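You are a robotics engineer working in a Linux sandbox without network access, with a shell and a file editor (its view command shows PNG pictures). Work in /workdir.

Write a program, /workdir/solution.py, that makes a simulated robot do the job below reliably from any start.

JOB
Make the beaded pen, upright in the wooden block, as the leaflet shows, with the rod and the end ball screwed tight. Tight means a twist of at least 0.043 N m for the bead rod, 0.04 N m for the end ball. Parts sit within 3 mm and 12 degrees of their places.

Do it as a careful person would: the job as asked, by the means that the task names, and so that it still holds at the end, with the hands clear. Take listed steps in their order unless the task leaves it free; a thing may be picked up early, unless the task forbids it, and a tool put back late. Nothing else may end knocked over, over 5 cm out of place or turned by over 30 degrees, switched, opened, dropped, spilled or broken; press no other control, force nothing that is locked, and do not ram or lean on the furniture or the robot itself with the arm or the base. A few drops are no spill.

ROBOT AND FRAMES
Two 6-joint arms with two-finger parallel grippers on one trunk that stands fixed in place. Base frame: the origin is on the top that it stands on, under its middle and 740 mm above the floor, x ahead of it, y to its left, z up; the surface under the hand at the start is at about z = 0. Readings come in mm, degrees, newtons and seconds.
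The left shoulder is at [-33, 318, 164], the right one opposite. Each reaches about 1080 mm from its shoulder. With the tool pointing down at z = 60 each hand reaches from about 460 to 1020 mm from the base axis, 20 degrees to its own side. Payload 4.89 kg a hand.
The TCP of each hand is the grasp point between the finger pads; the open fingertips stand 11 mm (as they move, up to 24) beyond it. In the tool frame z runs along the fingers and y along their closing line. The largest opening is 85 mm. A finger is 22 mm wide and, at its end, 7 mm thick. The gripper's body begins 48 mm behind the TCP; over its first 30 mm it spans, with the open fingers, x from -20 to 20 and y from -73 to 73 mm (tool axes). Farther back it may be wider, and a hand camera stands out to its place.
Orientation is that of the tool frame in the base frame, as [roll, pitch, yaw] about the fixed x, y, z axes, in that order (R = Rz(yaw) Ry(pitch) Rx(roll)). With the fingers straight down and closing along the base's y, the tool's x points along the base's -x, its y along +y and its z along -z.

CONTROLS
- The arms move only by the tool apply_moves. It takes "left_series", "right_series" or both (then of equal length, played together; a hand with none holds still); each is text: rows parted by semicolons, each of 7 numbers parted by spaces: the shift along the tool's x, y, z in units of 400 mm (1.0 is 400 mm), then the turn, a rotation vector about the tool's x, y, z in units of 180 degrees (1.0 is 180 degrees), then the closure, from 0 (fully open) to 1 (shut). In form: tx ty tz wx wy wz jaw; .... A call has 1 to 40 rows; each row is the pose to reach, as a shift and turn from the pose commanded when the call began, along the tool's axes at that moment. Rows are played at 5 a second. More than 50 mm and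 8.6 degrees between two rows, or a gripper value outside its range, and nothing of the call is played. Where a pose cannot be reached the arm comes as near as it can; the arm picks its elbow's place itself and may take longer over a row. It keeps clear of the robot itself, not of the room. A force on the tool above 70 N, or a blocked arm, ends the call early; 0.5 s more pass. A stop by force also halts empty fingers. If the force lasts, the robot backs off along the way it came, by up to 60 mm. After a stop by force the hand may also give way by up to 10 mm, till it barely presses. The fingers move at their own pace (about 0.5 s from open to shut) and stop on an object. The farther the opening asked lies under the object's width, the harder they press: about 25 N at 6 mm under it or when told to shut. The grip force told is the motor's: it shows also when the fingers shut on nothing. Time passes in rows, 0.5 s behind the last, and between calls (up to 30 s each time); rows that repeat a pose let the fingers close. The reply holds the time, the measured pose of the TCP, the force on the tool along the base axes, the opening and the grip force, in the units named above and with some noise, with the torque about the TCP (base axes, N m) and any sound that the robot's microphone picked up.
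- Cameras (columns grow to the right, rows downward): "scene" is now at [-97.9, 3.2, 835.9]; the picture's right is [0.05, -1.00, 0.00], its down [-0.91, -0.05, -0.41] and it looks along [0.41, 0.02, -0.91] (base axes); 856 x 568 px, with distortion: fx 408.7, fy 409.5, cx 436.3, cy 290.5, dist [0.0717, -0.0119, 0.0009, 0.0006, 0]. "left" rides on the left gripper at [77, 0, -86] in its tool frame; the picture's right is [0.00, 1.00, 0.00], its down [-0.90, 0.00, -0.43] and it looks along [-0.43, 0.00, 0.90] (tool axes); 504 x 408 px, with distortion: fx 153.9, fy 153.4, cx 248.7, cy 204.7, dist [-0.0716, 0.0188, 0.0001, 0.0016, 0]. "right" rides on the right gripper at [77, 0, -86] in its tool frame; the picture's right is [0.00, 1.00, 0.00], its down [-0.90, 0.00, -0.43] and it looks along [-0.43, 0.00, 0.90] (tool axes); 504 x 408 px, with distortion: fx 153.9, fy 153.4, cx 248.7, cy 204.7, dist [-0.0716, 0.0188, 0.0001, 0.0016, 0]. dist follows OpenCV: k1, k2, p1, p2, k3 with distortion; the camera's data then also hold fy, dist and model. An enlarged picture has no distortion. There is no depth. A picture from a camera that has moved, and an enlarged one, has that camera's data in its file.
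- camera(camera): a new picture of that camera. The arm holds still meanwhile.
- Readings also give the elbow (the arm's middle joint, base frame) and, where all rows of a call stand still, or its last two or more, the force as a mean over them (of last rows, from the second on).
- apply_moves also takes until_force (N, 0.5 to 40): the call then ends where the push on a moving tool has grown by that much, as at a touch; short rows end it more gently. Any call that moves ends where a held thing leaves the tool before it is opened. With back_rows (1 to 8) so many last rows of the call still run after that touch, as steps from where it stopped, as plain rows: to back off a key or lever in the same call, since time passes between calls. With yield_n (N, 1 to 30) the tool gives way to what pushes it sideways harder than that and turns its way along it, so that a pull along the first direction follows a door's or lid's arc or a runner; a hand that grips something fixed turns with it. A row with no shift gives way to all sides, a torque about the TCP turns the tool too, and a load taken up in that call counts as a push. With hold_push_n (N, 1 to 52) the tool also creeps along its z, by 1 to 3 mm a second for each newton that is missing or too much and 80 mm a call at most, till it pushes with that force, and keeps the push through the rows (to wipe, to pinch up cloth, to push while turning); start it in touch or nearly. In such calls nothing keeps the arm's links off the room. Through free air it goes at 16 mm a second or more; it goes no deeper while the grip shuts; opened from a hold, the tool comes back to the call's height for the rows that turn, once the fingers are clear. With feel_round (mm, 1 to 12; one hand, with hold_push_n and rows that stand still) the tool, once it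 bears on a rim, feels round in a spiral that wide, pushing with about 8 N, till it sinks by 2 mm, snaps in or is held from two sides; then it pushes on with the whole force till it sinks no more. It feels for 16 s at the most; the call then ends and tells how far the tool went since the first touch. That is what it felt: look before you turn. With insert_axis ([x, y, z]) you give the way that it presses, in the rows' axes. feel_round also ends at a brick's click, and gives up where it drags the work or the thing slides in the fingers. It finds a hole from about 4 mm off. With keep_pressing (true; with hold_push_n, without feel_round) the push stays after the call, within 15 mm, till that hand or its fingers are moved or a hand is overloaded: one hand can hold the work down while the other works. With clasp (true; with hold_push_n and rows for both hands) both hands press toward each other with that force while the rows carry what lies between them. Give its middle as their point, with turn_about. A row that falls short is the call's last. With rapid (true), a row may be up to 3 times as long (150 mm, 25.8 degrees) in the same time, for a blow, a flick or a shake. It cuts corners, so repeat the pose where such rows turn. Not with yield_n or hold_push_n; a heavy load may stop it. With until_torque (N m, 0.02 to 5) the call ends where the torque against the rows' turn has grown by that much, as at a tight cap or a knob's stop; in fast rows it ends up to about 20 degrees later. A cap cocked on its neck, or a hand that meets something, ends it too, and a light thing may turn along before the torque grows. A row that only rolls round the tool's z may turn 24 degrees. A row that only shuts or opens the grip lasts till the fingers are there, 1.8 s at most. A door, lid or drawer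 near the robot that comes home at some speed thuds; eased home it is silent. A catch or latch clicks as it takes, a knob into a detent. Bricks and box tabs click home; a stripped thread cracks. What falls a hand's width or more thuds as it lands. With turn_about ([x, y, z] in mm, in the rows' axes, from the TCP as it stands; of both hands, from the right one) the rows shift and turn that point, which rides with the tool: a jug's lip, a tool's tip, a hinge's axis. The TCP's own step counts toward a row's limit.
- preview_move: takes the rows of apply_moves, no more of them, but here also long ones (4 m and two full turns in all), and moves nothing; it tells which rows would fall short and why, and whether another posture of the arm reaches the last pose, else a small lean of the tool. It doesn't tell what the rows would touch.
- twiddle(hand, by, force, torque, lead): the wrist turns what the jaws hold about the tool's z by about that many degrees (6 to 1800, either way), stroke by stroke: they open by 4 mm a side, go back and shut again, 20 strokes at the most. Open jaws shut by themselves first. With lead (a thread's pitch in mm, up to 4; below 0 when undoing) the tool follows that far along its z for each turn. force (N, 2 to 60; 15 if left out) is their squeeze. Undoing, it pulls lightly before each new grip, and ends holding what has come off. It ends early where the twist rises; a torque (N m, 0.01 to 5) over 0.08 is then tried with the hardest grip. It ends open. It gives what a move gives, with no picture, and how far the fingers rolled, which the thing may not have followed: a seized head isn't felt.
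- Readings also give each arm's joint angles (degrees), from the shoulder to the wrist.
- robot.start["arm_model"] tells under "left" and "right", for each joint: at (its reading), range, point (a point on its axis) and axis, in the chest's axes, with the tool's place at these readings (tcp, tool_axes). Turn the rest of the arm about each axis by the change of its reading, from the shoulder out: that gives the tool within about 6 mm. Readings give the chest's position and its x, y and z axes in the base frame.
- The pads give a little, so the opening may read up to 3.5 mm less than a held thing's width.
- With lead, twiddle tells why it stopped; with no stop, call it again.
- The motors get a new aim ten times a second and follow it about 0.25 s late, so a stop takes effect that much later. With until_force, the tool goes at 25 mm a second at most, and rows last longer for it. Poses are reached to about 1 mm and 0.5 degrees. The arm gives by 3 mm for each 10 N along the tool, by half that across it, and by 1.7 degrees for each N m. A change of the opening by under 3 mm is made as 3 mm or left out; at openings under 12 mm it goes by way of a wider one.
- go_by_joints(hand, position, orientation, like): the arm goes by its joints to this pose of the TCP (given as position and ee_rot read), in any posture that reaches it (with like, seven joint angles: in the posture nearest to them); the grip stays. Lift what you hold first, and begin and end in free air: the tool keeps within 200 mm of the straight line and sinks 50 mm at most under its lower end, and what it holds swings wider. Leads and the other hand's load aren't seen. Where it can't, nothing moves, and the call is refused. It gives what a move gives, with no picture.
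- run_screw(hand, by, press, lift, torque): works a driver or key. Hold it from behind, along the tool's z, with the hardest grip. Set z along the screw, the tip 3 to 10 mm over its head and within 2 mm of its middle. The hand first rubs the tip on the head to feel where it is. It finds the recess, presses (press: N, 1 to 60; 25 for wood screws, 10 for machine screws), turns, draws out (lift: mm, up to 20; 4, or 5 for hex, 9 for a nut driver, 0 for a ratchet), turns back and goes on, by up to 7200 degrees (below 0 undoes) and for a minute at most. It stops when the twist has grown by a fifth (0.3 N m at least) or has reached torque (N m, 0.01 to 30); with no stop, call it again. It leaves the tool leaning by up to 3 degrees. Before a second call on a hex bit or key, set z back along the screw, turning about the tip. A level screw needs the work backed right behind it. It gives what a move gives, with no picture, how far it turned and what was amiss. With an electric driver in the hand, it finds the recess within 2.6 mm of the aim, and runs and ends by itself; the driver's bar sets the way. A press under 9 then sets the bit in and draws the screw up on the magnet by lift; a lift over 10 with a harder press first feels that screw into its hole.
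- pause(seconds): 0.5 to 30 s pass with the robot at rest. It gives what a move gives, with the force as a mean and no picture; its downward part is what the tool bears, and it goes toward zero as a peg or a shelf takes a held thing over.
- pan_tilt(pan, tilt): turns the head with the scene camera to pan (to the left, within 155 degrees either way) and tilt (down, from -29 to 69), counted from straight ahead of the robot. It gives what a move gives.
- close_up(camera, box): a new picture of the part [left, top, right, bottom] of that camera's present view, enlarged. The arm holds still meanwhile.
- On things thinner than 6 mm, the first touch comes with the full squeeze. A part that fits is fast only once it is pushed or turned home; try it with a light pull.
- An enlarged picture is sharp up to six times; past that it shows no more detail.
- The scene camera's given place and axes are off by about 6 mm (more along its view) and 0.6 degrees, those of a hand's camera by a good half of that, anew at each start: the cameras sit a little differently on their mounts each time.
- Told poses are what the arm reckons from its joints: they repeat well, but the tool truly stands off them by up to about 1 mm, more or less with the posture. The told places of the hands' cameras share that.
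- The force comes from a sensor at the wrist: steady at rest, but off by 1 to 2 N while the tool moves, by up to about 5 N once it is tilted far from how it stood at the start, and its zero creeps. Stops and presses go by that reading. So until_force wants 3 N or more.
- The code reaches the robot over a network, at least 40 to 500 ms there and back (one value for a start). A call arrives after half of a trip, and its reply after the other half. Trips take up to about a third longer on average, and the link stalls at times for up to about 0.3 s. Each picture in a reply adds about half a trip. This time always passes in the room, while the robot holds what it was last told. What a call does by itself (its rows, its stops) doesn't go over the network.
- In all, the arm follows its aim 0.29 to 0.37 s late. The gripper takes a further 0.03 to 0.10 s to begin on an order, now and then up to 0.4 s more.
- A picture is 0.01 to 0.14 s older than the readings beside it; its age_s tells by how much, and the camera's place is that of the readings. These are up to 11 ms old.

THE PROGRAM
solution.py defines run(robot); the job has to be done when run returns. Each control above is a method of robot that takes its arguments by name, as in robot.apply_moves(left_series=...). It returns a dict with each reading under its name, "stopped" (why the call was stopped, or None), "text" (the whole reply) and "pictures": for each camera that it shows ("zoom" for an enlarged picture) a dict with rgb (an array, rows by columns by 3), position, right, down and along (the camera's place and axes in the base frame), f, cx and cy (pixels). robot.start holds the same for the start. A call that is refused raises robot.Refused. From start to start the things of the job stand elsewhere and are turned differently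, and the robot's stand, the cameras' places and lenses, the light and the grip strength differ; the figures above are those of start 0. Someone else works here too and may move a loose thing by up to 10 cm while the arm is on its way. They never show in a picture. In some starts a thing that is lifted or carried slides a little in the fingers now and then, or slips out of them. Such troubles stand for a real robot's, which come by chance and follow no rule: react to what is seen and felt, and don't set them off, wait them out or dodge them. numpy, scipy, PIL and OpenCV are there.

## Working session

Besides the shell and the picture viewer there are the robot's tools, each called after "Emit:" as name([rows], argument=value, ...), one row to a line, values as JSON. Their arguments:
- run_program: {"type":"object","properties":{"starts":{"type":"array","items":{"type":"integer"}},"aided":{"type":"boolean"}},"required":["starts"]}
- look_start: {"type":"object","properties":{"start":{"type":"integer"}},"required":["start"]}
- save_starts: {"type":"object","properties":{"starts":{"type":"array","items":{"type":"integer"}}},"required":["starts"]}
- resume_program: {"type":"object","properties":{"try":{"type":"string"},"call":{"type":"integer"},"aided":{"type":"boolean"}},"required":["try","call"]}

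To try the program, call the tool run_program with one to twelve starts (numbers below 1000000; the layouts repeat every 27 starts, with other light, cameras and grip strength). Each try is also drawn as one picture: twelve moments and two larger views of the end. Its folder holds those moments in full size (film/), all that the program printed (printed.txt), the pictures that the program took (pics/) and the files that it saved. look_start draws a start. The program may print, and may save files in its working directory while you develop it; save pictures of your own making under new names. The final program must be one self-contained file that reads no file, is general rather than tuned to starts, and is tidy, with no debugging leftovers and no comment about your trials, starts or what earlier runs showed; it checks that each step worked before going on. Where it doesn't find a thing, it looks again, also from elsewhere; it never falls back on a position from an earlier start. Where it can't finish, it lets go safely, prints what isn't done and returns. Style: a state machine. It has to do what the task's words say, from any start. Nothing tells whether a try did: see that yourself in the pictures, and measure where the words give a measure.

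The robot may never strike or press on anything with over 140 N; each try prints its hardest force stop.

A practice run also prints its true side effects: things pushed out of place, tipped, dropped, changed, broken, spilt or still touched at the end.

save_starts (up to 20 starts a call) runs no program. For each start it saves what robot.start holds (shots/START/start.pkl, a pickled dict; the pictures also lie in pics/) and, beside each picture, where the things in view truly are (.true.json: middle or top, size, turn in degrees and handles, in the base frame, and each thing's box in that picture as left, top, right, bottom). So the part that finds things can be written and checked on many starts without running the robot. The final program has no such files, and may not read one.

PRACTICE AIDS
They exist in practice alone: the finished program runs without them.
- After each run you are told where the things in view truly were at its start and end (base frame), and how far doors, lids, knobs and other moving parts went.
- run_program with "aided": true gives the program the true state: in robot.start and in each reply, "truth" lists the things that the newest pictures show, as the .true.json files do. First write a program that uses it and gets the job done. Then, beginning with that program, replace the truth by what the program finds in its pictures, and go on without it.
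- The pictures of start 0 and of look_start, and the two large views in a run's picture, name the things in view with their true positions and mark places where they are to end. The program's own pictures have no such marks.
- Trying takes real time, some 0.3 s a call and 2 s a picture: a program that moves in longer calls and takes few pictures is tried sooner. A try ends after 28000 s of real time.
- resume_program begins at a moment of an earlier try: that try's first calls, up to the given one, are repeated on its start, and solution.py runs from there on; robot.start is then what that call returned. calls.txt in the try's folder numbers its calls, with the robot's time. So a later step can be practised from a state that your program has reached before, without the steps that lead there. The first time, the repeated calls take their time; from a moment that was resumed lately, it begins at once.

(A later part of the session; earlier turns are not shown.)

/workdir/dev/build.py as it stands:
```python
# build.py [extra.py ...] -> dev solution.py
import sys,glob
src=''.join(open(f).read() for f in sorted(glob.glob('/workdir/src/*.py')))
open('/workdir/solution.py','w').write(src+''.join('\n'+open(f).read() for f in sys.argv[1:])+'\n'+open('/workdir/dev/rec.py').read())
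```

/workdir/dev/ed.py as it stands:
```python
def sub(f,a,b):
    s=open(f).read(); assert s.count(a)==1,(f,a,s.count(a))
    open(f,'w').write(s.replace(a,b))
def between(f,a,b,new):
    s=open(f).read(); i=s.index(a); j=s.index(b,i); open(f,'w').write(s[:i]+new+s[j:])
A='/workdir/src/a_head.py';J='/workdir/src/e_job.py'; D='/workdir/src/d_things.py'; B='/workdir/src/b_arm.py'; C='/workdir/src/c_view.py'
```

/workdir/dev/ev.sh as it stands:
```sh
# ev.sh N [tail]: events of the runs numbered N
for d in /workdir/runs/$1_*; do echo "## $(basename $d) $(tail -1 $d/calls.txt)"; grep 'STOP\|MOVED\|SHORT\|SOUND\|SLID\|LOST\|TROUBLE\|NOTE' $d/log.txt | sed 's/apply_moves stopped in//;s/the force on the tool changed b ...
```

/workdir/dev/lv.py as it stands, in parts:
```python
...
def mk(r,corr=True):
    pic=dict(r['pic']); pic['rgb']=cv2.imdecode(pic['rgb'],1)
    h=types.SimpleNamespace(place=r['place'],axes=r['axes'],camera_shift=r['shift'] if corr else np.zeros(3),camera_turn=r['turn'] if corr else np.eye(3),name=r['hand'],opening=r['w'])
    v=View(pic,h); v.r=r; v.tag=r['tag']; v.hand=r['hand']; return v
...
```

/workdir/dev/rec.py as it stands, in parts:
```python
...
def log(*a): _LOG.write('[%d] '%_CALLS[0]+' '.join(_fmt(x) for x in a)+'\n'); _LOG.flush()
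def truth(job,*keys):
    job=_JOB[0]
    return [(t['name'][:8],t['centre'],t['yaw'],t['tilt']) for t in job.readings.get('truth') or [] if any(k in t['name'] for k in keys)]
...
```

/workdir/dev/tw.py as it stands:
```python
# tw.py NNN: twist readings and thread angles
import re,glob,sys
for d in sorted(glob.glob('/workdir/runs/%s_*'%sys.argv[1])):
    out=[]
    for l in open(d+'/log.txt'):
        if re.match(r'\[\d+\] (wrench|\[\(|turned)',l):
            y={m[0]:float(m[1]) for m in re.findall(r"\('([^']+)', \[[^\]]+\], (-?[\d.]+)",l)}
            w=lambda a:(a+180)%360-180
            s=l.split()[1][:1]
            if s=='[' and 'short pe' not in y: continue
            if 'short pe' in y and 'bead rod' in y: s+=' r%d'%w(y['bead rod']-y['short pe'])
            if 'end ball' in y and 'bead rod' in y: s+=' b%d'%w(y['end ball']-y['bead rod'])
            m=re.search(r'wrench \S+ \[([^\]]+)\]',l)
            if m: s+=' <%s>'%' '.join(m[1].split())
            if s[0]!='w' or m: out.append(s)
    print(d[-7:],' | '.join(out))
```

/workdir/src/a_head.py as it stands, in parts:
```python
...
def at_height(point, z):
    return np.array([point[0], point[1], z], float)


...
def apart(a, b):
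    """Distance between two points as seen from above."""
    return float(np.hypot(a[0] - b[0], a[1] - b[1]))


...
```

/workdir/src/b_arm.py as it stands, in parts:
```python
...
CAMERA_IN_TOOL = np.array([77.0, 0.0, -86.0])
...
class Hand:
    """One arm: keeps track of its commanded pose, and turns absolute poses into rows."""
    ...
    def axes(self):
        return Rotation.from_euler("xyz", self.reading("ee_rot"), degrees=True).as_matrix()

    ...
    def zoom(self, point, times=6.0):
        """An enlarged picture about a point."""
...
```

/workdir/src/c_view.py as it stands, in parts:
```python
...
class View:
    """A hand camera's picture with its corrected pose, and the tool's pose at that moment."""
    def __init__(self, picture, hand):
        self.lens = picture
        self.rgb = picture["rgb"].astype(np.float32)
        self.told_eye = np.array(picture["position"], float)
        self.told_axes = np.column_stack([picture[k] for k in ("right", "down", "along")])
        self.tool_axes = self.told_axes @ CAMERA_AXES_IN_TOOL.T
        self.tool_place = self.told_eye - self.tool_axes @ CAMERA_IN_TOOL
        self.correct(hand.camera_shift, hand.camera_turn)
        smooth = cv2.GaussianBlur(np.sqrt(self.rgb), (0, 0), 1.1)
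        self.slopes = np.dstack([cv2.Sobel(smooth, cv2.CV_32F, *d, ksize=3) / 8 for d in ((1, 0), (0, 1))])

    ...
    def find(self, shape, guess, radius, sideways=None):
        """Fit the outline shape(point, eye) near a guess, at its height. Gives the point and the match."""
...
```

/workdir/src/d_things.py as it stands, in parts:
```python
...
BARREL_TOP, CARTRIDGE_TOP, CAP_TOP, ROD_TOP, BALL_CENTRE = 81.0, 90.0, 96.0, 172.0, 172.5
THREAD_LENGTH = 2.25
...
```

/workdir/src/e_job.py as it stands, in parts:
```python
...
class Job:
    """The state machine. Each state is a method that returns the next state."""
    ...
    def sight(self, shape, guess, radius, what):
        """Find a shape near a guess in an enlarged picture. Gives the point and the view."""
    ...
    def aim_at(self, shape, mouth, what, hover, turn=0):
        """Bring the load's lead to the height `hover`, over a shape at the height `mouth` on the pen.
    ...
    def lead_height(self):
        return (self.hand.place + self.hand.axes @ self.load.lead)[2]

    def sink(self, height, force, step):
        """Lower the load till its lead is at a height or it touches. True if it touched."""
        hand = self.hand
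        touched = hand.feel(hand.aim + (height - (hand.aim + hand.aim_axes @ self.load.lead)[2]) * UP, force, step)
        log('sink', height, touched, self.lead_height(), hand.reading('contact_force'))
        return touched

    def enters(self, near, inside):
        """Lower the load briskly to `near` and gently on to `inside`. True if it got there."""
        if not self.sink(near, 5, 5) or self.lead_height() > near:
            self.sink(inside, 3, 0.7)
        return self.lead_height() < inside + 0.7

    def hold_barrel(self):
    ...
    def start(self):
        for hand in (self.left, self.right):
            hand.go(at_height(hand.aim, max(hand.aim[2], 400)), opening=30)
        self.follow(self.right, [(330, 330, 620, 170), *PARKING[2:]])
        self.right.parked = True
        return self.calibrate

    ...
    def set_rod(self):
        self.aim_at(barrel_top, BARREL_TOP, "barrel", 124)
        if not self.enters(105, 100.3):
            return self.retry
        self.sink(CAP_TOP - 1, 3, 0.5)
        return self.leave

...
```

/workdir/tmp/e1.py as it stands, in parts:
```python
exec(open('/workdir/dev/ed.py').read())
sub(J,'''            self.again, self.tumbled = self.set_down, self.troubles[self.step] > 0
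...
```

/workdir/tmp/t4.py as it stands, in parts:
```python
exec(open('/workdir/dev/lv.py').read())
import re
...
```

```bash
cd /workdir; sed -n 1,12p src/b_arm.py; grep -n "^class Hand" -A32 src/b_arm.py; sed -n 205,230p src/b_arm.py; sed -n 60,90p dev/rec.py
```

```text
# --------------------------------------------------------------------------- the arms

SIDE = {"left": 1, "right": -1}
UPPER_ARM, FOREARM, WRIST_OFFSET, WRIST_LINK, TOOL_LENGTH = 425.0, 392.0, 134.0, 100.0, 242.0
FULL_OPENING = 85.0
FINGERTIP, HALF_FINGER = 24.0, 11.0
CAMERA_IN_TOOL = np.array([77.0, 0.0, -86.0])
CAMERA_AXES_IN_TOOL = np.array([[0, 1, 0], [-0.9028, 0, -0.43], [-0.43, 0, 0.9028]]).T


def capsule(a, b, radius):
    """A rounded bar as a chain of balls: rows of x, y, z, radius."""
80:class Hand:
81-    """One arm: keeps track of its commanded pose, and turns absolute poses into rows."""
82-
83-    def __init__(self, robot, name, readings):
84-        self.robot, self.name, self.readings = robot, name, readings
85-        self.base = np.array(robot.start["arm_model"][name]["point"][0]) + readings["chest position"]
86-        self.aim, self.aim_axes = self.place, self.axes
87-        self.jaw = float(np.clip(1 - self.opening / FULL_OPENING, 0, 1))
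88-        self.camera_shift, self.camera_turn = np.zeros(3), np.eye(3)
89-        self.white, self.parked, self.calibrated = np.ones(3), False, False
90-        self.yaw = self.lean = 0.0
91-        self.take_bearings(self.posture().neutral_yaw)
92-
93-    def reading(self, what):
94-        return np.array(self.readings[f"{self.name}_{what}"], float)
95-
96-    @property
97-    def place(self):
98-        return self.reading("position")
99-
100-    @property
101-    def axes(self):
102-        return Rotation.from_euler("xyz", self.reading("ee_rot"), degrees=True).as_matrix()
103-
104-    @property
105-    def opening(self):
106-        return float(self.reading("opening"))
107-
108-    def posture(self, place=None, yaw=None, lean=0.0, opening=30.0):
109-        if place is None:
110-            return Posture(self.base, self.place, self.axes, self.opening)
111-        return Posture(self.base, np.asarray(place, float), attitude(180 if yaw is None else yaw, lean), opening)
112-
        return float(np.mean(felt))

    def look(self):
        return View(self.robot.camera(camera=self.name)["pictures"][self.name], self)

    def zoom(self, point, times=6.0):
        """An enlarged picture about a point."""
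        lens = self.robot.start["pictures"][self.name]
        height, width = lens["rgb"].shape[:2]
        seen = CAMERA_AXES_IN_TOOL.T @ (self.axes.T @ (point - self.place) - CAMERA_IN_TOOL)
        half = np.array([width, height]) / (2 * times)
        middle = np.clip(to_pixels(seen, lens), half, [width, height] - half)
        box = [int(round(v)) for v in (*(middle - half), *(middle + half))]
        return View(self.robot.close_up(camera=self.name, box=box)["pictures"]["zoom"], self)


def run(robot):
    try: _run(_Spy(robot))
    finally: pickle.dump(_REC,open('views.pkl','wb'))
```

```bash
cd /workdir; python3 - <<'E'
exec(open('/workdir/dev/ed.py').read())
sub(B,"CAMERA_IN_TOOL = np.array([77.0, 0.0, -86.0])\n","")
sub(B,"""        self.camera_shift, self.camera_turn = np.zeros(3), np.eye(3)
        self.white""","""        self.camera_shift, self.camera_turn, self.mounts = np.zeros(3), np.eye(3), []
        self.note_mount(robot.start["pictures"][name])
        self.white""")
sub(B,"""    def look(self):
        return View(self.robot.camera(camera=self.name)["pictures"][self.name], self)
""","""    def note_mount(self, picture):
        \"\"\"Keep the camera's told place in the tool's axes, as a median because the readings scatter.\"\"\"
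        self.mounts.append(self.axes.T @ (picture["position"] - self.place))
        self.mount = np.median(self.mounts, axis=0)
        return picture

    def look(self):
        return View(self.note_mount(self.robot.camera(camera=self.name)["pictures"][self.name]), self)
""")
sub(B,"- CAMERA_IN_TOOL)","- self.mount)")
sub(B,"""View(self.robot.close_up(camera=self.name, box=box)["pictures"]["zoom"], self)""","""View(self.note_mount(self.robot.close_up(camera=self.name, box=box)["pictures"]["zoom"]), self)""")
sub(C,"self.tool_axes @ CAMERA_IN_TOOL","self.tool_axes @ hand.mount")
sub(J,"""        if not self.sink(near, 5, 5) or self.lead_height() > near:
            self.sink(inside, 3, 0.7)
        return self.lead_height() < inside + 0.7
""","""        blocked = self.sink(near, 5, 5) and self.lead_height() <= near or self.sink(inside, 3, 0.7)
        return not blocked or self.lead_height() < inside + 0.7
""")
sub(J,"""        self.aim_at(barrel_top, BARREL_TOP, "barrel", 124)
        if not self.enters(105, 100.3):
            return self.retry
        self.sink(CAP_TOP - 1, 3, 0.5)
""","""        caught = at_height(self.aim_at(barrel_top, BARREL_TOP, "barrel", 124), CAP_TOP + THREAD_LENGTH)
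        # Once the thread has caught, drawing back would pull the barrel out, so a miss has to show in a picture too.
        if not self.enters(105, 100.3) and apart(self.sight(rod_cap, caught, 7, "rod's cap")[0], caught) > 1.2:
            return self.retry
        self.sink(CAP_TOP - 1, 3, 0.5)
        log('CAP', self.hand.zoom(caught).find(rod_cap, caught, 7), caught, self.lead_height(), truth(self, 'rod'))
""")
sub('/workdir/dev/lv.py',"name=r['hand'],","name=r['hand'],mount=np.array([77.,0,-86]),")
E
cat > tmp/oldmount.py <<'E'
def _nm(self, picture):
    self.mount=np.array([77.,0,-86]); return picture
Hand.note_mount=_nm
_np=Job.next_part
def _stop(self):
    s=_np(self)
    return None if self.step==3 else s
Job.next_part=_stop
E
python3 dev/build.py tmp/oldmount.py
```

```text
(no output)
```

Emit:
run_program(starts=[78,73], aided=true)

```text
start 78: the program ran to its end; ended at 444 s after 236 calls; force stops 0; side effects: none; picture: runs/056_start78/film.png
truly, at the start (base frame, mm): wooden pen block middle [214.0, -65.0, 23.0], turned -108.0 degrees; short pen barrel middle [349.0, 191.0, 54.0], turned -83.0 degrees; brass ink cartridge middle [359.0, 122.0, 57.0], turned -83.0 degrees; pink bead middle [243.0, -217.0, 31.0], turned -63.0 degrees; gold spacer middle [340.0, -285.0, 28.0], turned -63.0 degrees; white bead middle [218.0, -289.0, 32.0], turned -63.0 degrees; big teal bead middle [267.0, -264.0, 34.0], turned -63.0 degrees; yellow bead middle [292.0, -192.0, 32.0], turned -63.0 degrees; gold spacer middle [194.0, -242.0, 28.0], turned -63.0 degrees; pink bead middle [291.0, -310.0, 31.0], turned -63.0 degrees; bead rod middle [265.0, 180.0, 66.0], turned -83.0 degrees; end ball middle [274.0, 111.0, 32.0], turned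 -83.0 degrees; beaded pen leaflet middle [543.0, -122.0, 133.0], turned -88.0 degrees; mica tub middle [615.0, -670.0, 35.0], turned -74.0 degrees; black bead middle [316.0, -239.0, 31.0], turned -63.0 degrees; pen parts board middle [314.0, 151.0, 24.0], turned -83.0 degrees
truly, at the end (base frame, mm): wooden pen block middle [214.0, -65.0, 23.0], turned -108.0 degrees; short pen barrel middle [214.0, -65.0, 46.0], turned -131.0 degrees; pink bead middle [243.0, -217.0, 31.0], turned -63.0 degrees; white bead middle [218.0, -289.0, 32.0], turned -63.0 degrees; big teal bead middle [267.0, -264.0, 34.0], turned -63.0 degrees; yellow bead middle [292.0, -192.0, 32.0], turned -63.0 degrees; bead rod middle [214.0, -65.0, 124.0], turned -129.0 degrees; end ball middle [274.0, 111.0, 32.0], turned -83.0 degrees; pen parts board middle [314.0, 151.0, 24.0], turned -83.0 degrees; black bead middle [316.0, -239.0, 31.0], turned -63.0 degrees; beaded pen leaflet middle [543.0, -122.0, 133.0], turned -88.0 degrees; bead board middle [267.0, -264.0, 16.0], turned -63.0 degrees; red bead middle [242.0, -335.0, 32.0], turned -63.0 degrees
barrel: in place
cartridge: in place
bead rod: in place
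Not done: pink bead, gold spacer, white bead, teal bead, yellow bead, gold spacer, pink bead, end ball

start 73: the program ran to its end; ended at 517 s after 250 calls; force stops 0; side effects: none; picture: runs/056_start73/film.png
truly, at the start (base frame, mm): wooden pen block middle [297.0, -113.0, 23.0], turned -83.0 degrees; short pen barrel middle [373.0, 133.0, 54.0], turned -102.0 degrees; brass ink cartridge middle [360.0, 65.0, 57.0], turned -102.0 degrees; pink bead middle [392.0, -231.0, 31.0], turned -103.0 degrees; gold spacer middle [423.0, -344.0, 28.0], turned -103.0 degrees; white bead middle [327.0, -269.0, 32.0], turned -103.0 degrees; big teal bead middle [380.0, -281.0, 34.0], turned -103.0 degrees; yellow bead middle [445.0, -243.0, 32.0], turned -103.0 degrees; gold spacer middle [338.0, -219.0, 28.0], turned -103.0 degrees; pink bead middle [369.0, -332.0, 31.0], turned -103.0 degrees; bead rod middle [290.0, 150.0, 66.0], turned -102.0 degrees; end ball middle [276.0, 82.0, 32.0], turned -102.0 degrees; beaded pen leaflet middle [600.0, -52.0, 133.0], turned -89.0 degrees; pen parts board middle [327.0, 107.0, 24.0], turned -102.0 degrees; black bead middle [434.0, -293.0, 31.0], turned -103.0 degrees; bead board middle [380.0, -281.0, 16.0], turned -103.0 degrees
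truly, at the end (base frame, mm): wooden pen block middle [297.0, -113.0, 23.0], turned -83.0 degrees; short pen barrel middle [297.0, -113.0, 46.0], turned -157.0 degrees; big teal bead middle [380.0, -281.0, 34.0], turned -103.0 degrees; gold spacer middle [338.0, -219.0, 28.0], turned -103.0 degrees; bead rod middle [297.0, -113.0, 124.0], turned -164.0 degrees; pen parts board middle [327.0, 107.0, 24.0], turned -102.0 degrees; beaded pen leaflet middle [600.0, -52.0, 133.0], turned -89.0 degrees; bead board middle [380.0, -281.0, 16.0], turned -103.0 degrees; red bead middle [315.0, -320.0, 32.0], turned -103.0 degrees
barrel: in place
cartridge: in place
bead rod: in place
Not done: pink bead, gold spacer, white bead, teal bead, yellow bead, gold spacer, pink bead, end ball
```

```bash
cd /workdir; for d in runs/056_*; do echo $d; awk '/== set_rod/{on=1} /== check/{on=0} on' $d/log.txt | grep -v "\] grip" | cut -c1-220; done
```

```text
runs/056_start73
[116] == set_rod 232.6
[121]    line [ 0.05  0.22 55.9 ] [ 0.23 -0.   55.9 ] 0.563 #35
[121] gauge [  0.29   0.22 -20.43] [ 0.23  0.22 55.57] 0.05 [('bead rod', [301.0, -103.0, 207.0], -85.0, 0)]
[125] pinpoint barrel [ 296.13 -113.97   83.78] [-0.85 -0.33  2.78] 0.667 [#36, #37]
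[126]    line [ 0.19  0.22 55.56] [ 0.23  0.22 55.57] 0.542 #38
[126] gauge [  0.29   0.22 -20.51] [ 0.23  0.22 55.49] 0.05 [('bead rod', [308.0, -115.0, 151.0], -165.0, 0)]
[128] sink 105 False 104.8 [1.  0.5 0.3]
[129]   STOP apply_moves stopped in row 8 (right hand): the force on the tool changed by as much as was asked; the  [297.0, -114.7, 157.2] [0.4, -0.5, 0.5]
[129] sink 100.3 True 101.7 [ 0.4 -0.5  0.5]
[130] sight rod's cap [ 298.4  -115.23   98.25] [ 2.26 -1.25  0.  ] 0.569 #39
[130] == retry 254.5
[131] NOTE miss 1 [('bead rod', [297.0, -114.0, 149.0], -165.0, 0)]
[131] == set_rod 256.8
[134]    line [ 0.19  0.12 55.49] [ 0.23  0.22 55.49] 0.622 #40
[134] gauge [  0.29   0.12 -20.58] [ 0.23  0.12 55.42] 0.05 [('bead rod', [301.0, -103.0, 148.0], -85.0, 0)]
[138] pinpoint barrel [ 296.64 -114.04   82.55] [-0.35 -0.4   1.55] 0.656 [#41, #42]
[139]    line [ 0.28  0.23 55.41] [ 0.23  0.12 55.42] 0.535 #43
[139] gauge [  0.29   0.23 -20.5 ] [ 0.23  0.23 55.5 ] 0.05 [('bead rod', [308.0, -115.0, 151.0], -165.0, 0)]
[141] sink 105 False 105.2 [ 0.8 -0.7 -0.1]
[142] sink 100.3 False 100.7 [ 1.  -0.1  0.5]
[143]   STOP apply_moves stopped in row 8 (right hand): the force on the tool changed by as much as was asked; the  [296.7, -114.1, 154.6] [0.7, 0.6, 0.7]
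[143] sink 95.0 True 99.1 [0.7 0.6 0.7]
[144] CAP (array([ 296.61, -114.19,   98.25]), np.float64(0.6158986662866602)) [ 296.64 -114.04   98.25] 99.1 [('bead rod', [297.0, -114.0, 126.0], -165.0, 0)]
[144] == leave 276.5
runs/056_start78
[115] == set_rod 206.5
[120]    line [-2.26 -0.02 56.1 ] [ 0.02  0.03 56.1 ] 0.55 #35
[120] gauge [  0.12  -0.12 -24.51] [ 0.02 -0.09 51.49] 0.075 [('bead rod', [215.0, -55.0, 205.0], -49.0, 0)]
[124] pinpoint barrel [214.4  -65.    81.84] [-0.1  -0.33  0.84] 0.605 [#36, #37]
[125]    line [-0.35 -0.11 51.5 ] [ 0.02 -0.09 51.49] 0.526 #38
[125] gauge [  0.12  -0.16 -25.26] [ 0.02 -0.13 50.74] 0.075 [('bead rod', [224.0, -64.0, 146.0], -129.0, 0)]
[127] sink 105 False 104.9 [ 1.  -0.5 -0.6]
[128]   STOP apply_moves stopped in row 3 (right hand): the force on the tool changed by as much as was asked; the  [214.5, -65.3, 155.5] [0.9, -0.3, 0.1]
[128] sink 100.3 True 104.8 [ 0.9 -0.3  0.1]
[129] sight rod's cap [214.12 -64.6   98.25] [-0.28  0.4   0.  ] 0.497 #39
[130]   STOP apply_moves stopped in row 5 (right hand): the force on the tool changed by as much as was asked; the  [214.7, -64.9, 155.5] [1.0, -0.2, 0.3]
[130] sink 95.0 True 104.8 [ 1.  -0.2  0.3]
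[131] CAP (array([213.93, -64.84,  98.25]), np.float64(0.49949646005167453)) [214.4  -65.    98.25] 104.8 [('bead rod', [214.0, -65.0, 126.0], -129.0, 0)]
[131] == leave 226.6
```

```bash
cd /workdir; python3 dev/build.py
```

```text
(no output)
```

Emit:
run_program(starts=[78,42,71,75,60,87,88,89], aided=true)

```text
start 78: the program ran to its end; ended at 1066 s after 570 calls; force stops 0; side effects: none; picture: runs/057_start78/film.png
truly, at the start (base frame, mm): wooden pen block middle [214.0, -65.0, 23.0], turned -108.0 degrees; short pen barrel middle [349.0, 191.0, 54.0], turned -83.0 degrees; brass ink cartridge middle [359.0, 122.0, 57.0], turned -83.0 degrees; pink bead middle [243.0, -217.0, 31.0], turned -63.0 degrees; gold spacer middle [340.0, -285.0, 28.0], turned -63.0 degrees; white bead middle [218.0, -289.0, 32.0], turned -63.0 degrees; big teal bead middle [267.0, -264.0, 34.0], turned -63.0 degrees; yellow bead middle [292.0, -192.0, 32.0], turned -63.0 degrees; gold spacer middle [194.0, -242.0, 28.0], turned -63.0 degrees; pink bead middle [291.0, -310.0, 31.0], turned -63.0 degrees; bead rod middle [265.0, 180.0, 66.0], turned -83.0 degrees; end ball middle [274.0, 111.0, 32.0], turned -83.0 degrees; beaded pen leaflet middle [543.0, -122.0, 133.0], turned -88.0 degrees; mica tub middle [615.0, -670.0, 35.0], turned -74.0 degrees; black bead middle [316.0, -239.0, 31.0], turned -63.0 degrees; pen parts board middle [314.0, 151.0, 24.0], turned -83.0 degrees
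truly, at the end (base frame, mm): wooden pen block middle [212.0, -66.0, 23.0], turned -108.0 degrees; short pen barrel middle [212.0, -66.0, 46.0], turned -147.0 degrees; pink bead middle [213.0, -66.0, 100.0], turned -98.0 degrees; gold spacer middle [212.0, -65.0, 153.0], turned -99.0 degrees; white bead middle [213.0, -66.0, 116.0], turned -98.0 degrees; big teal bead middle [213.0, -66.0, 130.0], turned -98.0 degrees; yellow bead middle [213.0, -66.0, 144.0], turned -99.0 degrees; gold spacer middle [213.0, -66.0, 108.0], turned -98.0 degrees; pink bead middle [212.0, -65.0, 160.0], turned -99.0 degrees; bead rod middle [212.0, -66.0, 124.0], turned -129.0 degrees; end ball middle [212.0, -66.0, 173.0], turned -52.0 degrees
barrel: in place
cartridge: it is not where it should be
cartridge: in place
bead rod: in place
pink bead: in place
gold spacer: in place
white bead: in place
teal bead: in place
yellow bead: in place
gold spacer: in place
pink bead: in place
end ball: in place
The pen is finished.

start 42: the program ran to its end; ended at 1021 s after 559 calls; force stops 0; side effects: none; picture: runs/057_start42/film.png
truly, at the start (base frame, mm): wooden pen block middle [216.0, -62.0, 23.0], turned -98.0 degrees; short pen barrel middle [324.0, 189.0, 54.0], turned -75.0 degrees; brass ink cartridge middle [343.0, 122.0, 57.0], turned -75.0 degrees; pink bead middle [322.0, -201.0, 31.0], turned -101.0 degrees; gold spacer middle [355.0, -314.0, 28.0], turned -101.0 degrees; white bead middle [257.0, -241.0, 32.0], turned -101.0 degrees; big teal bead middle [311.0, -252.0, 34.0], turned -101.0 degrees; yellow bead middle [375.0, -212.0, 32.0], turned -101.0 degrees; gold spacer middle [268.0, -190.0, 28.0], turned -101.0 degrees; pink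 bead middle [301.0, -303.0, 31.0], turned -101.0 degrees; bead rod middle [242.0, 167.0, 66.0], turned -75.0 degrees; end ball middle [260.0, 99.0, 32.0], turned -75.0 degrees; beaded pen leaflet middle [542.0, 19.0, 133.0], turned -93.0 degrees; mica tub middle [615.0, -670.0, 35.0], turned -74.0 degrees; black bead middle [365.0, -263.0, 31.0], turned -101.0 degrees; bead board middle [311.0, -252.0, 16.0], turned -101.0 degrees
truly, at the end (base frame, mm): wooden pen block middle [215.0, -61.0, 23.0], turned -98.0 degrees; short pen barrel middle [215.0, -61.0, 46.0], turned -123.0 degrees; pink bead middle [214.0, -61.0, 100.0], turned -139.0 degrees; gold spacer middle [214.0, -61.0, 153.0], turned 160.0 degrees; white bead middle [214.0, -61.0, 116.0], turned -138.0 degrees; big teal bead middle [214.0, -61.0, 130.0], turned -138.0 degrees; yellow bead middle [214.0, -61.0, 144.0], turned 170.0 degrees; gold spacer middle [214.0, -61.0, 108.0], turned -158.0 degrees; pink bead middle [215.0, -61.0, 160.0], turned -141.0 degrees; bead rod middle [215.0, -61.0, 124.0], turned -129.0 degrees; end ball middle [215.0, -61.0, 173.0], turned -44.0 degrees
barrel: in place
cartridge: in place
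bead rod: in place
pink bead: in place
gold spacer: in place
white bead: in place
teal bead: in place
yellow bead: in place
gold spacer: in place
pink bead: in place
end ball: in place
The pen is finished.

start 71: the program ran to its end; ended at 1064 s after 561 calls; force stops 0; side effects: none; picture: runs/057_start71/film.png
truly, at the start (base frame, mm): wooden pen block middle [234.0, -19.0, 23.0], turned -101.0 degrees; short pen barrel middle [325.0, 259.0, 54.0], turned -74.0 degrees; brass ink cartridge middle [345.0, 192.0, 57.0], turned -74.0 degrees; pink bead middle [283.0, -137.0, 31.0], turned -99.0 degrees; gold spacer middle [322.0, -248.0, 28.0], turned -99.0 degrees; white bead middle [221.0, -180.0, 32.0], turned -99.0 degrees; big teal bead middle [276.0, -188.0, 34.0], turned -99.0 degrees; yellow bead middle [338.0, -145.0, 32.0], turned -99.0 degrees; gold spacer middle [229.0, -128.0, 28.0], turned -99.0 degrees; pink bead middle [268.0, -239.0, 31.0], turned -99.0 degrees; bead rod middle [243.0, 235.0, 66.0], turned -74.0 degrees; end ball middle [263.0, 168.0, 32.0], turned -74.0 degrees; beaded pen leaflet middle [561.0, -87.0, 133.0], turned -88.0 degrees; mica tub middle [615.0, -620.0, 35.0], turned -74.0 degrees; black bead middle [330.0, -196.0, 31.0], turned -99.0 degrees; bead board middle [276.0, -188.0, 16.0], turned -99.0 degrees
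truly, at the end (base frame, mm): wooden pen block middle [233.0, -19.0, 23.0], turned -101.0 degrees; short pen barrel middle [233.0, -19.0, 46.0], turned -121.0 degrees; pink bead middle [233.0, -19.0, 100.0], turned -151.0 degrees; gold spacer middle [233.0, -19.0, 153.0], turned -135.0 degrees; white bead middle [233.0, -19.0, 116.0], turned -132.0 degrees; big teal bead middle [232.0, -19.0, 130.0], turned -133.0 degrees; yellow bead middle [233.0, -19.0, 144.0], turned -137.0 degrees; gold spacer middle [232.0, -19.0, 108.0], turned -120.0 degrees; pink bead middle [232.0, -19.0, 160.0], turned -135.0 degrees; bead rod middle [233.0, -19.0, 124.0], turned -125.0 degrees; end ball middle [233.0, -19.0, 173.0], turned -44.0 degrees
barrel: in place
cartridge: in place
bead rod: in place
pink bead: in place
gold spacer: in place
white bead: in place
teal bead: in place
yellow bead: in place
gold spacer: in place
pink bead: in place
end ball: in place
The pen is finished.

start 75: the program ran to its end; ended at 1176 s after 612 calls; force stops 0; side effects: none; picture: runs/057_start75/film.png
truly, at the start (base frame, mm): wooden pen block middle [258.0, 27.0, 23.0], turned -92.0 degrees; short pen barrel middle [307.0, 240.0, 54.0], turned -79.0 degrees; brass ink cartridge middle [321.0, 172.0, 57.0], turned -79.0 degrees; pink bead middle [282.0, -144.0, 31.0], turned -88.0 degrees; gold spacer middle [340.0, -246.0, 28.0], turned -88.0 degrees; white bead middle [229.0, -197.0, 32.0], turned -88.0 degrees; big teal bead middle [284.0, -196.0, 34.0], turned -88.0 degrees; yellow bead middle [337.0, -142.0, 32.0], turned -88.0 degrees; gold spacer middle [227.0, -145.0, 28.0], turned -88.0 degrees; pink bead middle [285.0, -248.0, 31.0], turned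 -88.0 degrees; bead rod middle [224.0, 223.0, 66.0], turned -79.0 degrees; end ball middle [238.0, 155.0, 32.0], turned -79.0 degrees; beaded pen leaflet middle [548.0, -25.0, 133.0], turned -86.0 degrees; black bead middle [339.0, -194.0, 31.0], turned -88.0 degrees; mica tub middle [615.0, -620.0, 35.0], turned -74.0 degrees; bead board middle [284.0, -196.0, 16.0], turned -88.0 degrees
truly, at the end (base frame, mm): wooden pen block middle [324.0, 11.0, 23.0], turned -91.0 degrees; short pen barrel middle [324.0, 11.0, 46.0], turned -136.0 degrees; pink bead middle [324.0, 12.0, 100.0], turned -129.0 degrees; gold spacer middle [324.0, 12.0, 153.0], turned -118.0 degrees; white bead middle [324.0, 12.0, 116.0], turned -120.0 degrees; big teal bead middle [324.0, 11.0, 130.0], turned -99.0 degrees; yellow bead middle [324.0, 12.0, 144.0], turned -125.0 degrees; gold spacer middle [324.0, 11.0, 108.0], turned -113.0 degrees; pink bead middle [324.0, 12.0, 160.0], turned -112.0 degrees; bead rod middle [324.0, 11.0, 124.0], turned -134.0 degrees; end ball middle [324.0, 11.0, 173.0], turned -65.0 degrees
barrel: the block's hole is not where it should be
barrel: in place
cartridge: in place
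bead rod: in place
pink bead: in place
gold spacer: in place
white bead: in place
teal bead: it slipped out of the hand
teal bead: in place
yellow bead: in place
gold spacer: in place
pink bead: in place
end ball: in place
The pen is finished.

start 60: the program ran to its end; ended at 1104 s after 560 calls; force stops 0; side effects: none; picture: runs/057_start60/film.png
truly, at the start (base frame, mm): wooden pen block middle [227.0, -49.0, 23.0], turned -68.0 degrees; short pen barrel middle [311.0, 177.0, 54.0], turned -91.0 degrees; brass ink cartridge middle [310.0, 108.0, 57.0], turned -91.0 degrees; pink bead middle [298.0, -193.0, 31.0], turned -86.0 degrees; gold spacer middle [360.0, -292.0, 28.0], turned -86.0 degrees; white bead middle [247.0, -249.0, 32.0], turned -86.0 degrees; big teal bead middle [302.0, -244.0, 34.0], turned -86.0 degrees; yellow bead middle [352.0, -188.0, 32.0], turned -86.0 degrees; gold spacer middle [243.0, -197.0, 28.0], turned -86.0 degrees; pink bead middle [306.0, -296.0, 31.0], turned -86.0 degrees; bead rod middle [226.0, 179.0, 66.0], turned -91.0 degrees; end ball middle [224.0, 109.0, 32.0], turned -91.0 degrees; beaded pen leaflet middle [542.0, -53.0, 133.0], turned -84.0 degrees; black bead middle [356.0, -240.0, 31.0], turned -86.0 degrees; pen parts board middle [270.0, 143.0, 24.0], turned -91.0 degrees; bead board middle [302.0, -244.0, 16.0], turned -86.0 degrees
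truly, at the end (base frame, mm): wooden pen block middle [227.0, -49.0, 23.0], turned -68.0 degrees; short pen barrel middle [227.0, -49.0, 46.0], turned -141.0 degrees; pink bead middle [226.0, -49.0, 100.0], turned -133.0 degrees; gold spacer middle [226.0, -49.0, 153.0], turned 176.0 degrees; white bead middle [226.0, -49.0, 116.0], turned -121.0 degrees; big teal bead middle [226.0, -49.0, 130.0], turned -121.0 degrees; yellow bead middle [226.0, -49.0, 144.0], turned -145.0 degrees; gold spacer middle [226.0, -49.0, 108.0], turned -121.0 degrees; pink bead middle [226.0, -49.0, 160.0], turned -120.0 degrees; bead rod middle [227.0, -49.0, 124.0], turned -145.0 degrees; end ball middle [227.0, -49.0, 173.0], turned -64.0 degrees
barrel: in place
cartridge: in place
bead rod: in place
pink bead: in place
gold spacer: in place
white bead: in place
teal bead: in place
yellow bead: in place
gold spacer: in place
pink bead: in place
end ball: in place
The pen is finished.

start 87: the program ran to its end; ended at 1116 s after 561 calls; force stops 0; side effects: none; picture: runs/057_start87/film.png
truly, at the start (base frame, mm): wooden pen block middle [227.0, -49.0, 23.0], turned -68.0 degrees; short pen barrel middle [311.0, 177.0, 54.0], turned -91.0 degrees; brass ink cartridge middle [310.0, 108.0, 57.0], turned -91.0 degrees; pink bead middle [298.0, -193.0, 31.0], turned -86.0 degrees; gold spacer middle [360.0, -292.0, 28.0], turned -86.0 degrees; white bead middle [247.0, -249.0, 32.0], turned -86.0 degrees; big teal bead middle [302.0, -244.0, 34.0], turned -86.0 degrees; yellow bead middle [352.0, -188.0, 32.0], turned -86.0 degrees; gold spacer middle [243.0, -197.0, 28.0], turned -86.0 degrees; pink bead middle [306.0, -296.0, 31.0], turned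 -86.0 degrees; bead rod middle [226.0, 179.0, 66.0], turned -91.0 degrees; end ball middle [224.0, 109.0, 32.0], turned -91.0 degrees; beaded pen leaflet middle [542.0, -53.0, 133.0], turned -84.0 degrees; mica tub middle [615.0, -670.0, 35.0], turned -74.0 degrees; black bead middle [356.0, -240.0, 31.0], turned -86.0 degrees; pen parts board middle [270.0, 143.0, 24.0], turned -91.0 degrees
truly, at the end (base frame, mm): wooden pen block middle [227.0, -49.0, 23.0], turned -68.0 degrees; short pen barrel middle [227.0, -49.0, 46.0], turned -126.0 degrees; pink bead middle [227.0, -49.0, 100.0], turned -130.0 degrees; gold spacer middle [227.0, -48.0, 153.0], turned -149.0 degrees; white bead middle [227.0, -48.0, 116.0], turned -118.0 degrees; big teal bead middle [227.0, -48.0, 130.0], turned -121.0 degrees; yellow bead middle [227.0, -48.0, 144.0], turned -130.0 degrees; gold spacer middle [227.0, -48.0, 108.0], turned -118.0 degrees; pink bead middle [227.0, -48.0, 160.0], turned -120.0 degrees; bead rod middle [227.0, -49.0, 124.0], turned -129.0 degrees; end ball middle [227.0, -49.0, 173.0], turned -59.0 degrees
barrel: in place
cartridge: in place
bead rod: in place
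pink bead: in place
gold spacer: in place
white bead: in place
teal bead: in place
yellow bead: in place
gold spacer: in place
pink bead: in place
end ball: in place
The pen is finished.

start 88: the program ran to its end; ended at 1044 s after 561 calls; force stops 0; side effects: none; picture: runs/057_start88/film.png
truly, at the start (base frame, mm): wooden pen block middle [265.0, 52.0, 23.0], turned -112.0 degrees; short pen barrel middle [346.0, 290.0, 54.0], turned -68.0 degrees; brass ink cartridge middle [373.0, 227.0, 57.0], turned -68.0 degrees; pink bead middle [315.0, -91.0, 31.0], turned -82.0 degrees; gold spacer middle [384.0, -186.0, 28.0], turned -82.0 degrees; white bead middle [268.0, -150.0, 32.0], turned -82.0 degrees; big teal bead middle [322.0, -142.0, 34.0], turned -82.0 degrees; yellow bead middle [370.0, -83.0, 32.0], turned -82.0 degrees; gold spacer middle [261.0, -98.0, 28.0], turned -82.0 degrees; pink bead middle [330.0, -194.0, 31.0], turned -82.0 degrees; bead rod middle [267.0, 258.0, 66.0], turned -68.0 degrees; end ball middle [294.0, 194.0, 32.0], turned -68.0 degrees; beaded pen leaflet middle [578.0, -28.0, 133.0], turned -86.0 degrees; mica tub middle [665.0, -570.0, 35.0], turned -74.0 degrees; pen parts board middle [322.0, 243.0, 24.0], turned -68.0 degrees; black bead middle [377.0, -134.0, 31.0], turned -82.0 degrees
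truly, at the end (base frame, mm): wooden pen block middle [265.0, 52.0, 23.0], turned -112.0 degrees; short pen barrel middle [265.0, 52.0, 46.0], turned -117.0 degrees; pink bead middle [265.0, 52.0, 100.0], turned -127.0 degrees; gold spacer middle [264.0, 53.0, 153.0], turned -123.0 degrees; white bead middle [265.0, 52.0, 116.0], turned -114.0 degrees; big teal bead middle [265.0, 53.0, 130.0], turned -117.0 degrees; yellow bead middle [265.0, 53.0, 144.0], turned -128.0 degrees; gold spacer middle [265.0, 52.0, 108.0], turned -114.0 degrees; pink bead middle [265.0, 53.0, 160.0], turned -116.0 degrees; bead rod middle [265.0, 52.0, 124.0], turned -124.0 degrees; end ball middle [265.0, 52.0, 173.0], turned -36.0 degrees
barrel: in place
cartridge: in place
bead rod: in place
pink bead: in place
gold spacer: in place
white bead: in place
teal bead: in place
yellow bead: in place
gold spacer: in place
pink bead: in place
end ball: in place
The pen is finished.

start 89: the program ran to its end; ended at 1065 s after 560 calls; force stops 0; side effects: none; picture: runs/057_start89/film.png
truly, at the start (base frame, mm): wooden pen block middle [233.0, -80.0, 23.0], turned -92.0 degrees; short pen barrel middle [328.0, 122.0, 54.0], turned -91.0 degrees; brass ink cartridge middle [328.0, 53.0, 57.0], turned -91.0 degrees; pink bead middle [303.0, -207.0, 31.0], turned -109.0 degrees; gold spacer middle [322.0, -323.0, 28.0], turned -109.0 degrees; white bead middle [234.0, -239.0, 32.0], turned -109.0 degrees; big teal bead middle [286.0, -256.0, 34.0], turned -109.0 degrees; yellow bead middle [355.0, -225.0, 32.0], turned -109.0 degrees; gold spacer middle [251.0, -189.0, 28.0], turned -109.0 degrees; pink bead middle [270.0, -306.0, 31.0], turned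 -109.0 degrees; bead rod middle [243.0, 123.0, 66.0], turned -91.0 degrees; end ball middle [242.0, 53.0, 32.0], turned -91.0 degrees; beaded pen leaflet middle [544.0, -144.0, 133.0], turned -93.0 degrees; pen parts board middle [287.0, 88.0, 24.0], turned -91.0 degrees; mica tub middle [615.0, -720.0, 35.0], turned -74.0 degrees; black bead middle [339.0, -274.0, 31.0], turned -109.0 degrees
truly, at the end (base frame, mm): wooden pen block middle [232.0, -80.0, 23.0], turned -92.0 degrees; short pen barrel middle [232.0, -81.0, 46.0], turned -148.0 degrees; pink bead middle [231.0, -81.0, 100.0], turned -145.0 degrees; gold spacer middle [232.0, -80.0, 153.0], turned -142.0 degrees; white bead middle [232.0, -80.0, 116.0], turned -141.0 degrees; big teal bead middle [232.0, -80.0, 130.0], turned -143.0 degrees; yellow bead middle [232.0, -80.0, 144.0], turned -142.0 degrees; gold spacer middle [231.0, -81.0, 108.0], turned -163.0 degrees; pink bead middle [232.0, -80.0, 160.0], turned -142.0 degrees; bead rod middle [232.0, -81.0, 124.0], turned -142.0 degrees; end ball middle [232.0, -81.0, 173.0], turned -57.0 degrees
barrel: in place
cartridge: in place
bead rod: in place
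pink bead: in place
gold spacer: in place
white bead: in place
teal bead: in place
yellow bead: in place
gold spacer: in place
pink bead: in place
end ball: in place
The pen is finished.
```

```bash
cd /workdir; for d in runs/057_*; do echo $d; awk '/== set_rod/{on=1} /== leave/{on=0} on&&/ sink |miss|CAP|gauge/' $d/log.txt | sed 's/  */ /g;s/np.float64//;s/array//' | cut -c1-150; done; sh dev/ev.sh 057 | cut -c1-200; python3 dev/tw.py 057
```

```text
runs/057_start42
[120] gauge [ 0.01 -0.17 -18.59] [ 0.07 -0.17 57.41] -0.05 [('bead rod', [216.0, -51.0, 207.0], -48.0, 0)]
[125] gauge [ 0.01 -0.07 -18.62] [ 0.07 -0.07 57.38] -0.05 [('bead rod', [226.0, -60.0, 153.0], -129.0, 0)]
[127] sink 105 False 105.3 [0.4 0.9 0.1]
[128] sink 100.3 False 100.6 [ 0.1 0.6 -0.1]
[129] sink 95.0 True 97.0 [-0.3 1. 0.8]
[130] CAP (([215.65, -62.56, 98.25]), (0.5494865380010253)) [216.21 -61.93 98.25] 97.0 [('bead rod', [217.0, -62.0, 126.0], -129.0, 0)]
runs/057_start60
[120] gauge [ -0.26 -0.18 -19.08] [-0.29 -0.18 56.92] 0.025 [('bead rod', [228.0, -39.0, 207.0], -66.0, 0)]
[125] gauge [ -0.26 -0.12 -19.04] [-0.29 -0.12 56.96] 0.025 [('bead rod', [237.0, -47.0, 152.0], -145.0, 0)]
[127] sink 105 False 105.1 [-0.4 -0.4 0.4]
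[128] sink 100.3 False 100.3 [-0.3 -0.7 0.1]
[129] sink 95.0 True 97.1 [-1.5 -0.6 0.8]
[130] CAP (([227.64, -46.93, 98.25]), (0.6762103308512348)) [227.83 -47.11 98.25] 97.1 [('bead rod', [227.0, -48.0, 126.0], -141.0, 0)]
runs/057_start71
[120] gauge [ 0.45 -0.51 -19.64] [ 0.42 -0.41 56.36] 0.025 [('bead rod', [233.0, -9.0, 206.0], -48.0, 0)]
[125] gauge [ 0.45 -0.5 -19.25] [ 0.42 -0.4 56.75] 0.025 [('bead rod', [244.0, -17.0, 151.0], -127.0, 0)]
[127] sink 105 False 104.7 [-0.3 0. 0.8]
[128] sink 100.3 False 100.6 [-0.3 0.1 0. ]
[129] sink 95.0 True 98.0 [-0.4 -0.2 0.7]
[130] CAP (([232.98, -18.8 , 98.25]), (0.6133025756135098)) [233.02 -18.87 98.25] 98.0 [('bead rod', [234.0, -19.0, 126.0], -126.0, 0)]
runs/057_start75
[145] gauge [ -0.31 -0.04 -18.2 ] [-0.24 -0.08 57.8 ] -0.05 [('bead rod', [326.0, 21.0, 206.0], -55.0, 0)]
[150] gauge [ -0.31 -0.22 -16.69] [-0.24 -0.25 59.31] -0.05 [('bead rod', [334.0, 12.0, 152.0], -133.0, 0)]
[152] sink 105 False 105.4 [-0.4 0.2 0. ]
[153] sink 100.3 False 100.4 [-0.4 0.3 0.1]
[154] sink 95.0 True 96.8 [-0.3 0.4 0.9]
[155] CAP (([324.17, 11.1 , 98.25]), (0.591101552290888)) [324.75 11.09 98.25] 96.8 [('bead rod', [325.0, 11.0, 126.0], -133.0, 0)]
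runs/057_start78
[129] gauge [ 0.39 0.33 -16.87] [ 0.46 0.23 59.13] -0.05 [('bead rod', [213.0, -55.0, 205.0], -47.0, 0)]
[134] gauge [ 0.39 0.29 -17.01] [ 0.46 0.19 58.99] -0.05 [('bead rod', [223.0, -64.0, 153.0], -127.0, 0)]
[136] sink 105 False 105.3 [ 0.6 -0.7 0. ]
[137] sink 100.3 False 100.2 [ 0.6 -0.2 0. ]
[138] sink 95.0 True 96.8 [ 1.2 -0.1 -0.1]
[139] CAP (([213.09, -65.17, 98.25]), (0.5216845263807901)) [213.32 -65.03 98.25] 96.8 [('bead rod', [213.0, -65.0, 126.0], -127.0, 0)]
runs/057_start87
[121] gauge [ -0.81 -0.02 -18.43] [-0.77 -0.02 57.57] -0.025 [('bead rod', [228.0, -38.0, 207.0], -66.0, 0)]
[126] gauge [ -0.81 0.04 -18.47] [-0.77 0.04 57.53] -0.025 [('bead rod', [237.0, -47.0, 153.0], -144.0, 0)]
[128] sink 105 False 105.2 [-0.4 -0.1 0.1]
[129] sink 100.3 False 100.6 [-1.2 0.2 -0.4]
[130] sink 95.0 True 97.1 [-0.7 -0.3 0.8]
[131] CAP (([227.45, -48.7 , 98.25]), (0.6213725580167146)) [227.62 -48.34 98.25] 97.1 [('bead rod', [228.0, -49.0, 126.0], -131.0, 0)]
runs/057_start88
[120] gauge [ 0.25 0.11 -19.39] [ 0.25 0.18 56.61] -7.02e-05 [('bead rod', [263.0, 63.0, 207.0], -39.0, 0)]
[125] gauge [ 0.25 0.23 -19.2 ] [ 0.25 0.3 56.8 ] -7.02e-05 [('bead rod', [275.0, 54.0, 152.0], -119.0, 0)]
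[127] sink 105 False 105.1 [0.2 0.4 0. ]
[128] sink 100.3 False 100.0 [-0.2 0.3 -0.5]
[129] sink 95.0 True 97.4 [-0.1 0.3 0. ]
[130] CAP (([263.78, 51.02, 98.25]), (0.6277815980002079)) [264.54 51.24 98.25] 97.4 [('bead rod', [265.0, 51.0, 126.0], -120.0, 0)]
runs/057_start89
[121] gauge [ 0.29 0.25 -19.74] [ 0.26 0.25 56.26] 0.025 [('bead rod', [235.0, -70.0, 208.0], -55.0, 0)]
[126] gauge [ 0.29 0.25 -19.37] [ 0.26 0.25 56.63] 0.025 [('bead rod', [243.0, -80.0, 152.0], -135.0, 0)]
[128] sink 105 False 104.8 [0. 0.3 0.2]
[129] sink 100.3 False 100.2 [-0.3 0.2 0.1]
[130] sink 95.0 True 97.1 [-0.3 0.2 0.9]
[131] CAP (([232.46, -80.7 , 98.25]), (0.6306276464560341)) [232.53 -80.6 98.25] 97.1 [('bead rod', [233.0, -81.0, 126.0], -135.0, 0)]
## 057_start42 559 1020.7 s apply_moves
[75]   MOVED short pen barrel [324. 189.  54.] [216. -61.  46.] -123.0 0
## 057_start60 560 1103.5 s apply_moves
[75]   MOVED short pen barrel [311. 177.  54.] [227. -49.  46.] -141.0 0
## 057_start71 561 1063.8 s apply_moves
[75]   MOVED short pen barrel [325. 259.  54.] [234. -19.  46.] -123.0 0
## 057_start75 612 1175.8 s apply_moves
[13]   MOVED wooden pen block [258.  27.  23.] [325.  11.  23.] -91.0 0
[14] TROUBLE the block's hole is not where it should be
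[100]   MOVED short pen barrel [307. 240.  54.] [325.  11.  46.] -135.0 0
[335]   SLID white bead [ 0.73  0.09 16.7   1.  ] [ 1.2   0.52 16.6   6.  ] at [324.1  11.4 235.6]
[360]   STOP  row 4 (left hand): the held thing left the tool; the commanded pose is now the  [284.2, -195.7, 224.2] [-0.8, 0.1, -0.6]
[360]   SOUND heard: thud
[360] TROUBLE it slipped out of the hand
[361] LOST teal bead 0 [('big teal', [284.0, -196.0, 34.0], -100.0, 0)]
## 057_start78 570 1065.9 s apply_moves
[70]   SLID barrel [ 0.64  0.34 34.5   1.  ] [ 0.6  -0.52 32.6   0.  ] at [214.5 -64.6  98.6]
[76]   MOVED short pen barrel [349. 191.  54.] [213. -66.  46.] -145.0 0
[82] TROUBLE it is not where it should be
[130]   SLID bead rod [ 1.26  0.44 28.1   0.  ] [ 0.67  0.3  30.1   0.  ] at [214.4 -54.3 183.1]
[349]   SLID teal bead [-0.02  0.14 18.    1.  ] [ 0.83  0.05 15.8   2.  ] at [212.9 -64.8 214.8]
[406]   SLID gold spacer [ 1.41 -0.05 19.1   1.  ] [ 0.73 -0.37 16.3   0.  ] at [212.2 -65.7 186.3]
[476]   SLID end ball [ 0.6  -0.15 19.2   0.  ] [ 1.11  0.02 17.81  5.  ] at [213.1 -64.8 214.8]
[483]   SLID end ball [ 1.11  0.02 17.81  5.  ] [ 0.35  0.42 19.2   1.  ] at [212.9 -65.4 193.2]
## 057_start87 561 1115.6 s apply_moves
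[76]   MOVED short pen barrel [311. 177.  54.] [227. -48.  46.] -141.0 0
## 057_start88 561 1044.4 s apply_moves
[75]   MOVED short pen barrel [346. 290.  54.] [265.  52.  46.] -113.0 0
## 057_start89 560 1064.6 s apply_moves
[76]   MOVED short pen barrel [328. 122.  54.] [233. -81.  46.] -141.0 0
start42 [ r21 | w r-6 b54 <0.01 0.04 0.06 0.05 0.05> | t b-73 | w r-6 b85 <0.04 0.06 0.1>
start60 [ r17 | w r-4 b52 <0.03 0.04 0.15 0.13 0.05> | t b-76 | w r-4 b81 <0.1 0.05 0.05>
start71 [ r22 | w r-4 b52 <0.03 0.04 0.04 0.09 0.06> | t b-77 | w r-3 b81 <0.1 0.08 0.05>
start75 [ | [ r20 | w r1 b55 <0.12 0.11 0.22 0.15 0.04> | t b-89 | w r2 b69 <0.13 0.07 0.01>
start78 [ r33 | w r17 b45 <0.04 0.06 0.14 0.19 0.15> | t b-81 | w r18 b77 <0.06 0.12 0.24>
start87 [ r17 | w r-3 b39 <0.01 -0.04 0.04 0.18 0.09> | t b-87 | w r-3 b70 <0.07 0.07 0.01>
start88 [ r14 | w r-7 b54 <0.03 0.07 0.12 0.14 0.08> | t b-69 | w r-7 b88 <0.07 0.19 0.14>
start89 [ r32 | w r6 b51 <0.04 0.05 0.08 0.06 0.01> | t b-78 | w r6 b85 <0.01 0.06 0.06>
```

Emit:
save_starts(starts=[1000,1001,1002,1003,1004,1005,1006,1007,1008,1009,1010,1011,1012,1013,1014,1015,1016,1017,1018,1019])

```text
shots/1000: start.pkl, pics/000_scene.true.json, pics/000_right.true.json, pics/000_left.true.json
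shots/1001: start.pkl, pics/000_scene.true.json, pics/000_right.true.json, pics/000_left.true.json
shots/1002: start.pkl, pics/000_scene.true.json, pics/000_right.true.json, pics/000_left.true.json
shots/1003: start.pkl, pics/000_scene.true.json, pics/000_right.true.json, pics/000_left.true.json
shots/1004: start.pkl, pics/000_scene.true.json, pics/000_right.true.json, pics/000_left.true.json
shots/1005: start.pkl, pics/000_scene.true.json, pics/000_right.true.json, pics/000_left.true.json
shots/1006: start.pkl, pics/000_scene.true.json, pics/000_right.true.json, pics/000_left.true.json
shots/1007: start.pkl, pics/000_scene.true.json, pics/000_right.true.json, pics/000_left.true.json
shots/1008: start.pkl, pics/000_scene.true.json, pics/000_right.true.json, pics/000_left.true.json
shots/1009: start.pkl, pics/000_scene.true.json, pics/000_right.true.json, pics/000_left.true.json
shots/1010: start.pkl, pics/000_scene.true.json, pics/000_right.true.json, pics/000_left.true.json
shots/1011: start.pkl, pics/000_scene.true.json, pics/000_right.true.json, pics/000_left.true.json
shots/1012: start.pkl, pics/000_scene.true.json, pics/000_right.true.json, pics/000_left.true.json
shots/1013: start.pkl, pics/000_scene.true.json, pics/000_right.true.json, pics/000_left.true.json
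shots/1014: start.pkl, pics/000_scene.true.json, pics/000_right.true.json, pics/000_left.true.json
shots/1015: start.pkl, pics/000_scene.true.json, pics/000_right.true.json, pics/000_left.true.json
shots/1016: start.pkl, pics/000_scene.true.json, pics/000_right.true.json, pics/000_left.true.json
shots/1017: start.pkl, pics/000_scene.true.json, pics/000_right.true.json, pics/000_left.true.json
shots/1018: start.pkl, pics/000_scene.true.json, pics/000_right.true.json, pics/000_left.true.json
shots/1019: start.pkl, pics/000_scene.true.json, pics/000_right.true.json, pics/000_left.true.json
```

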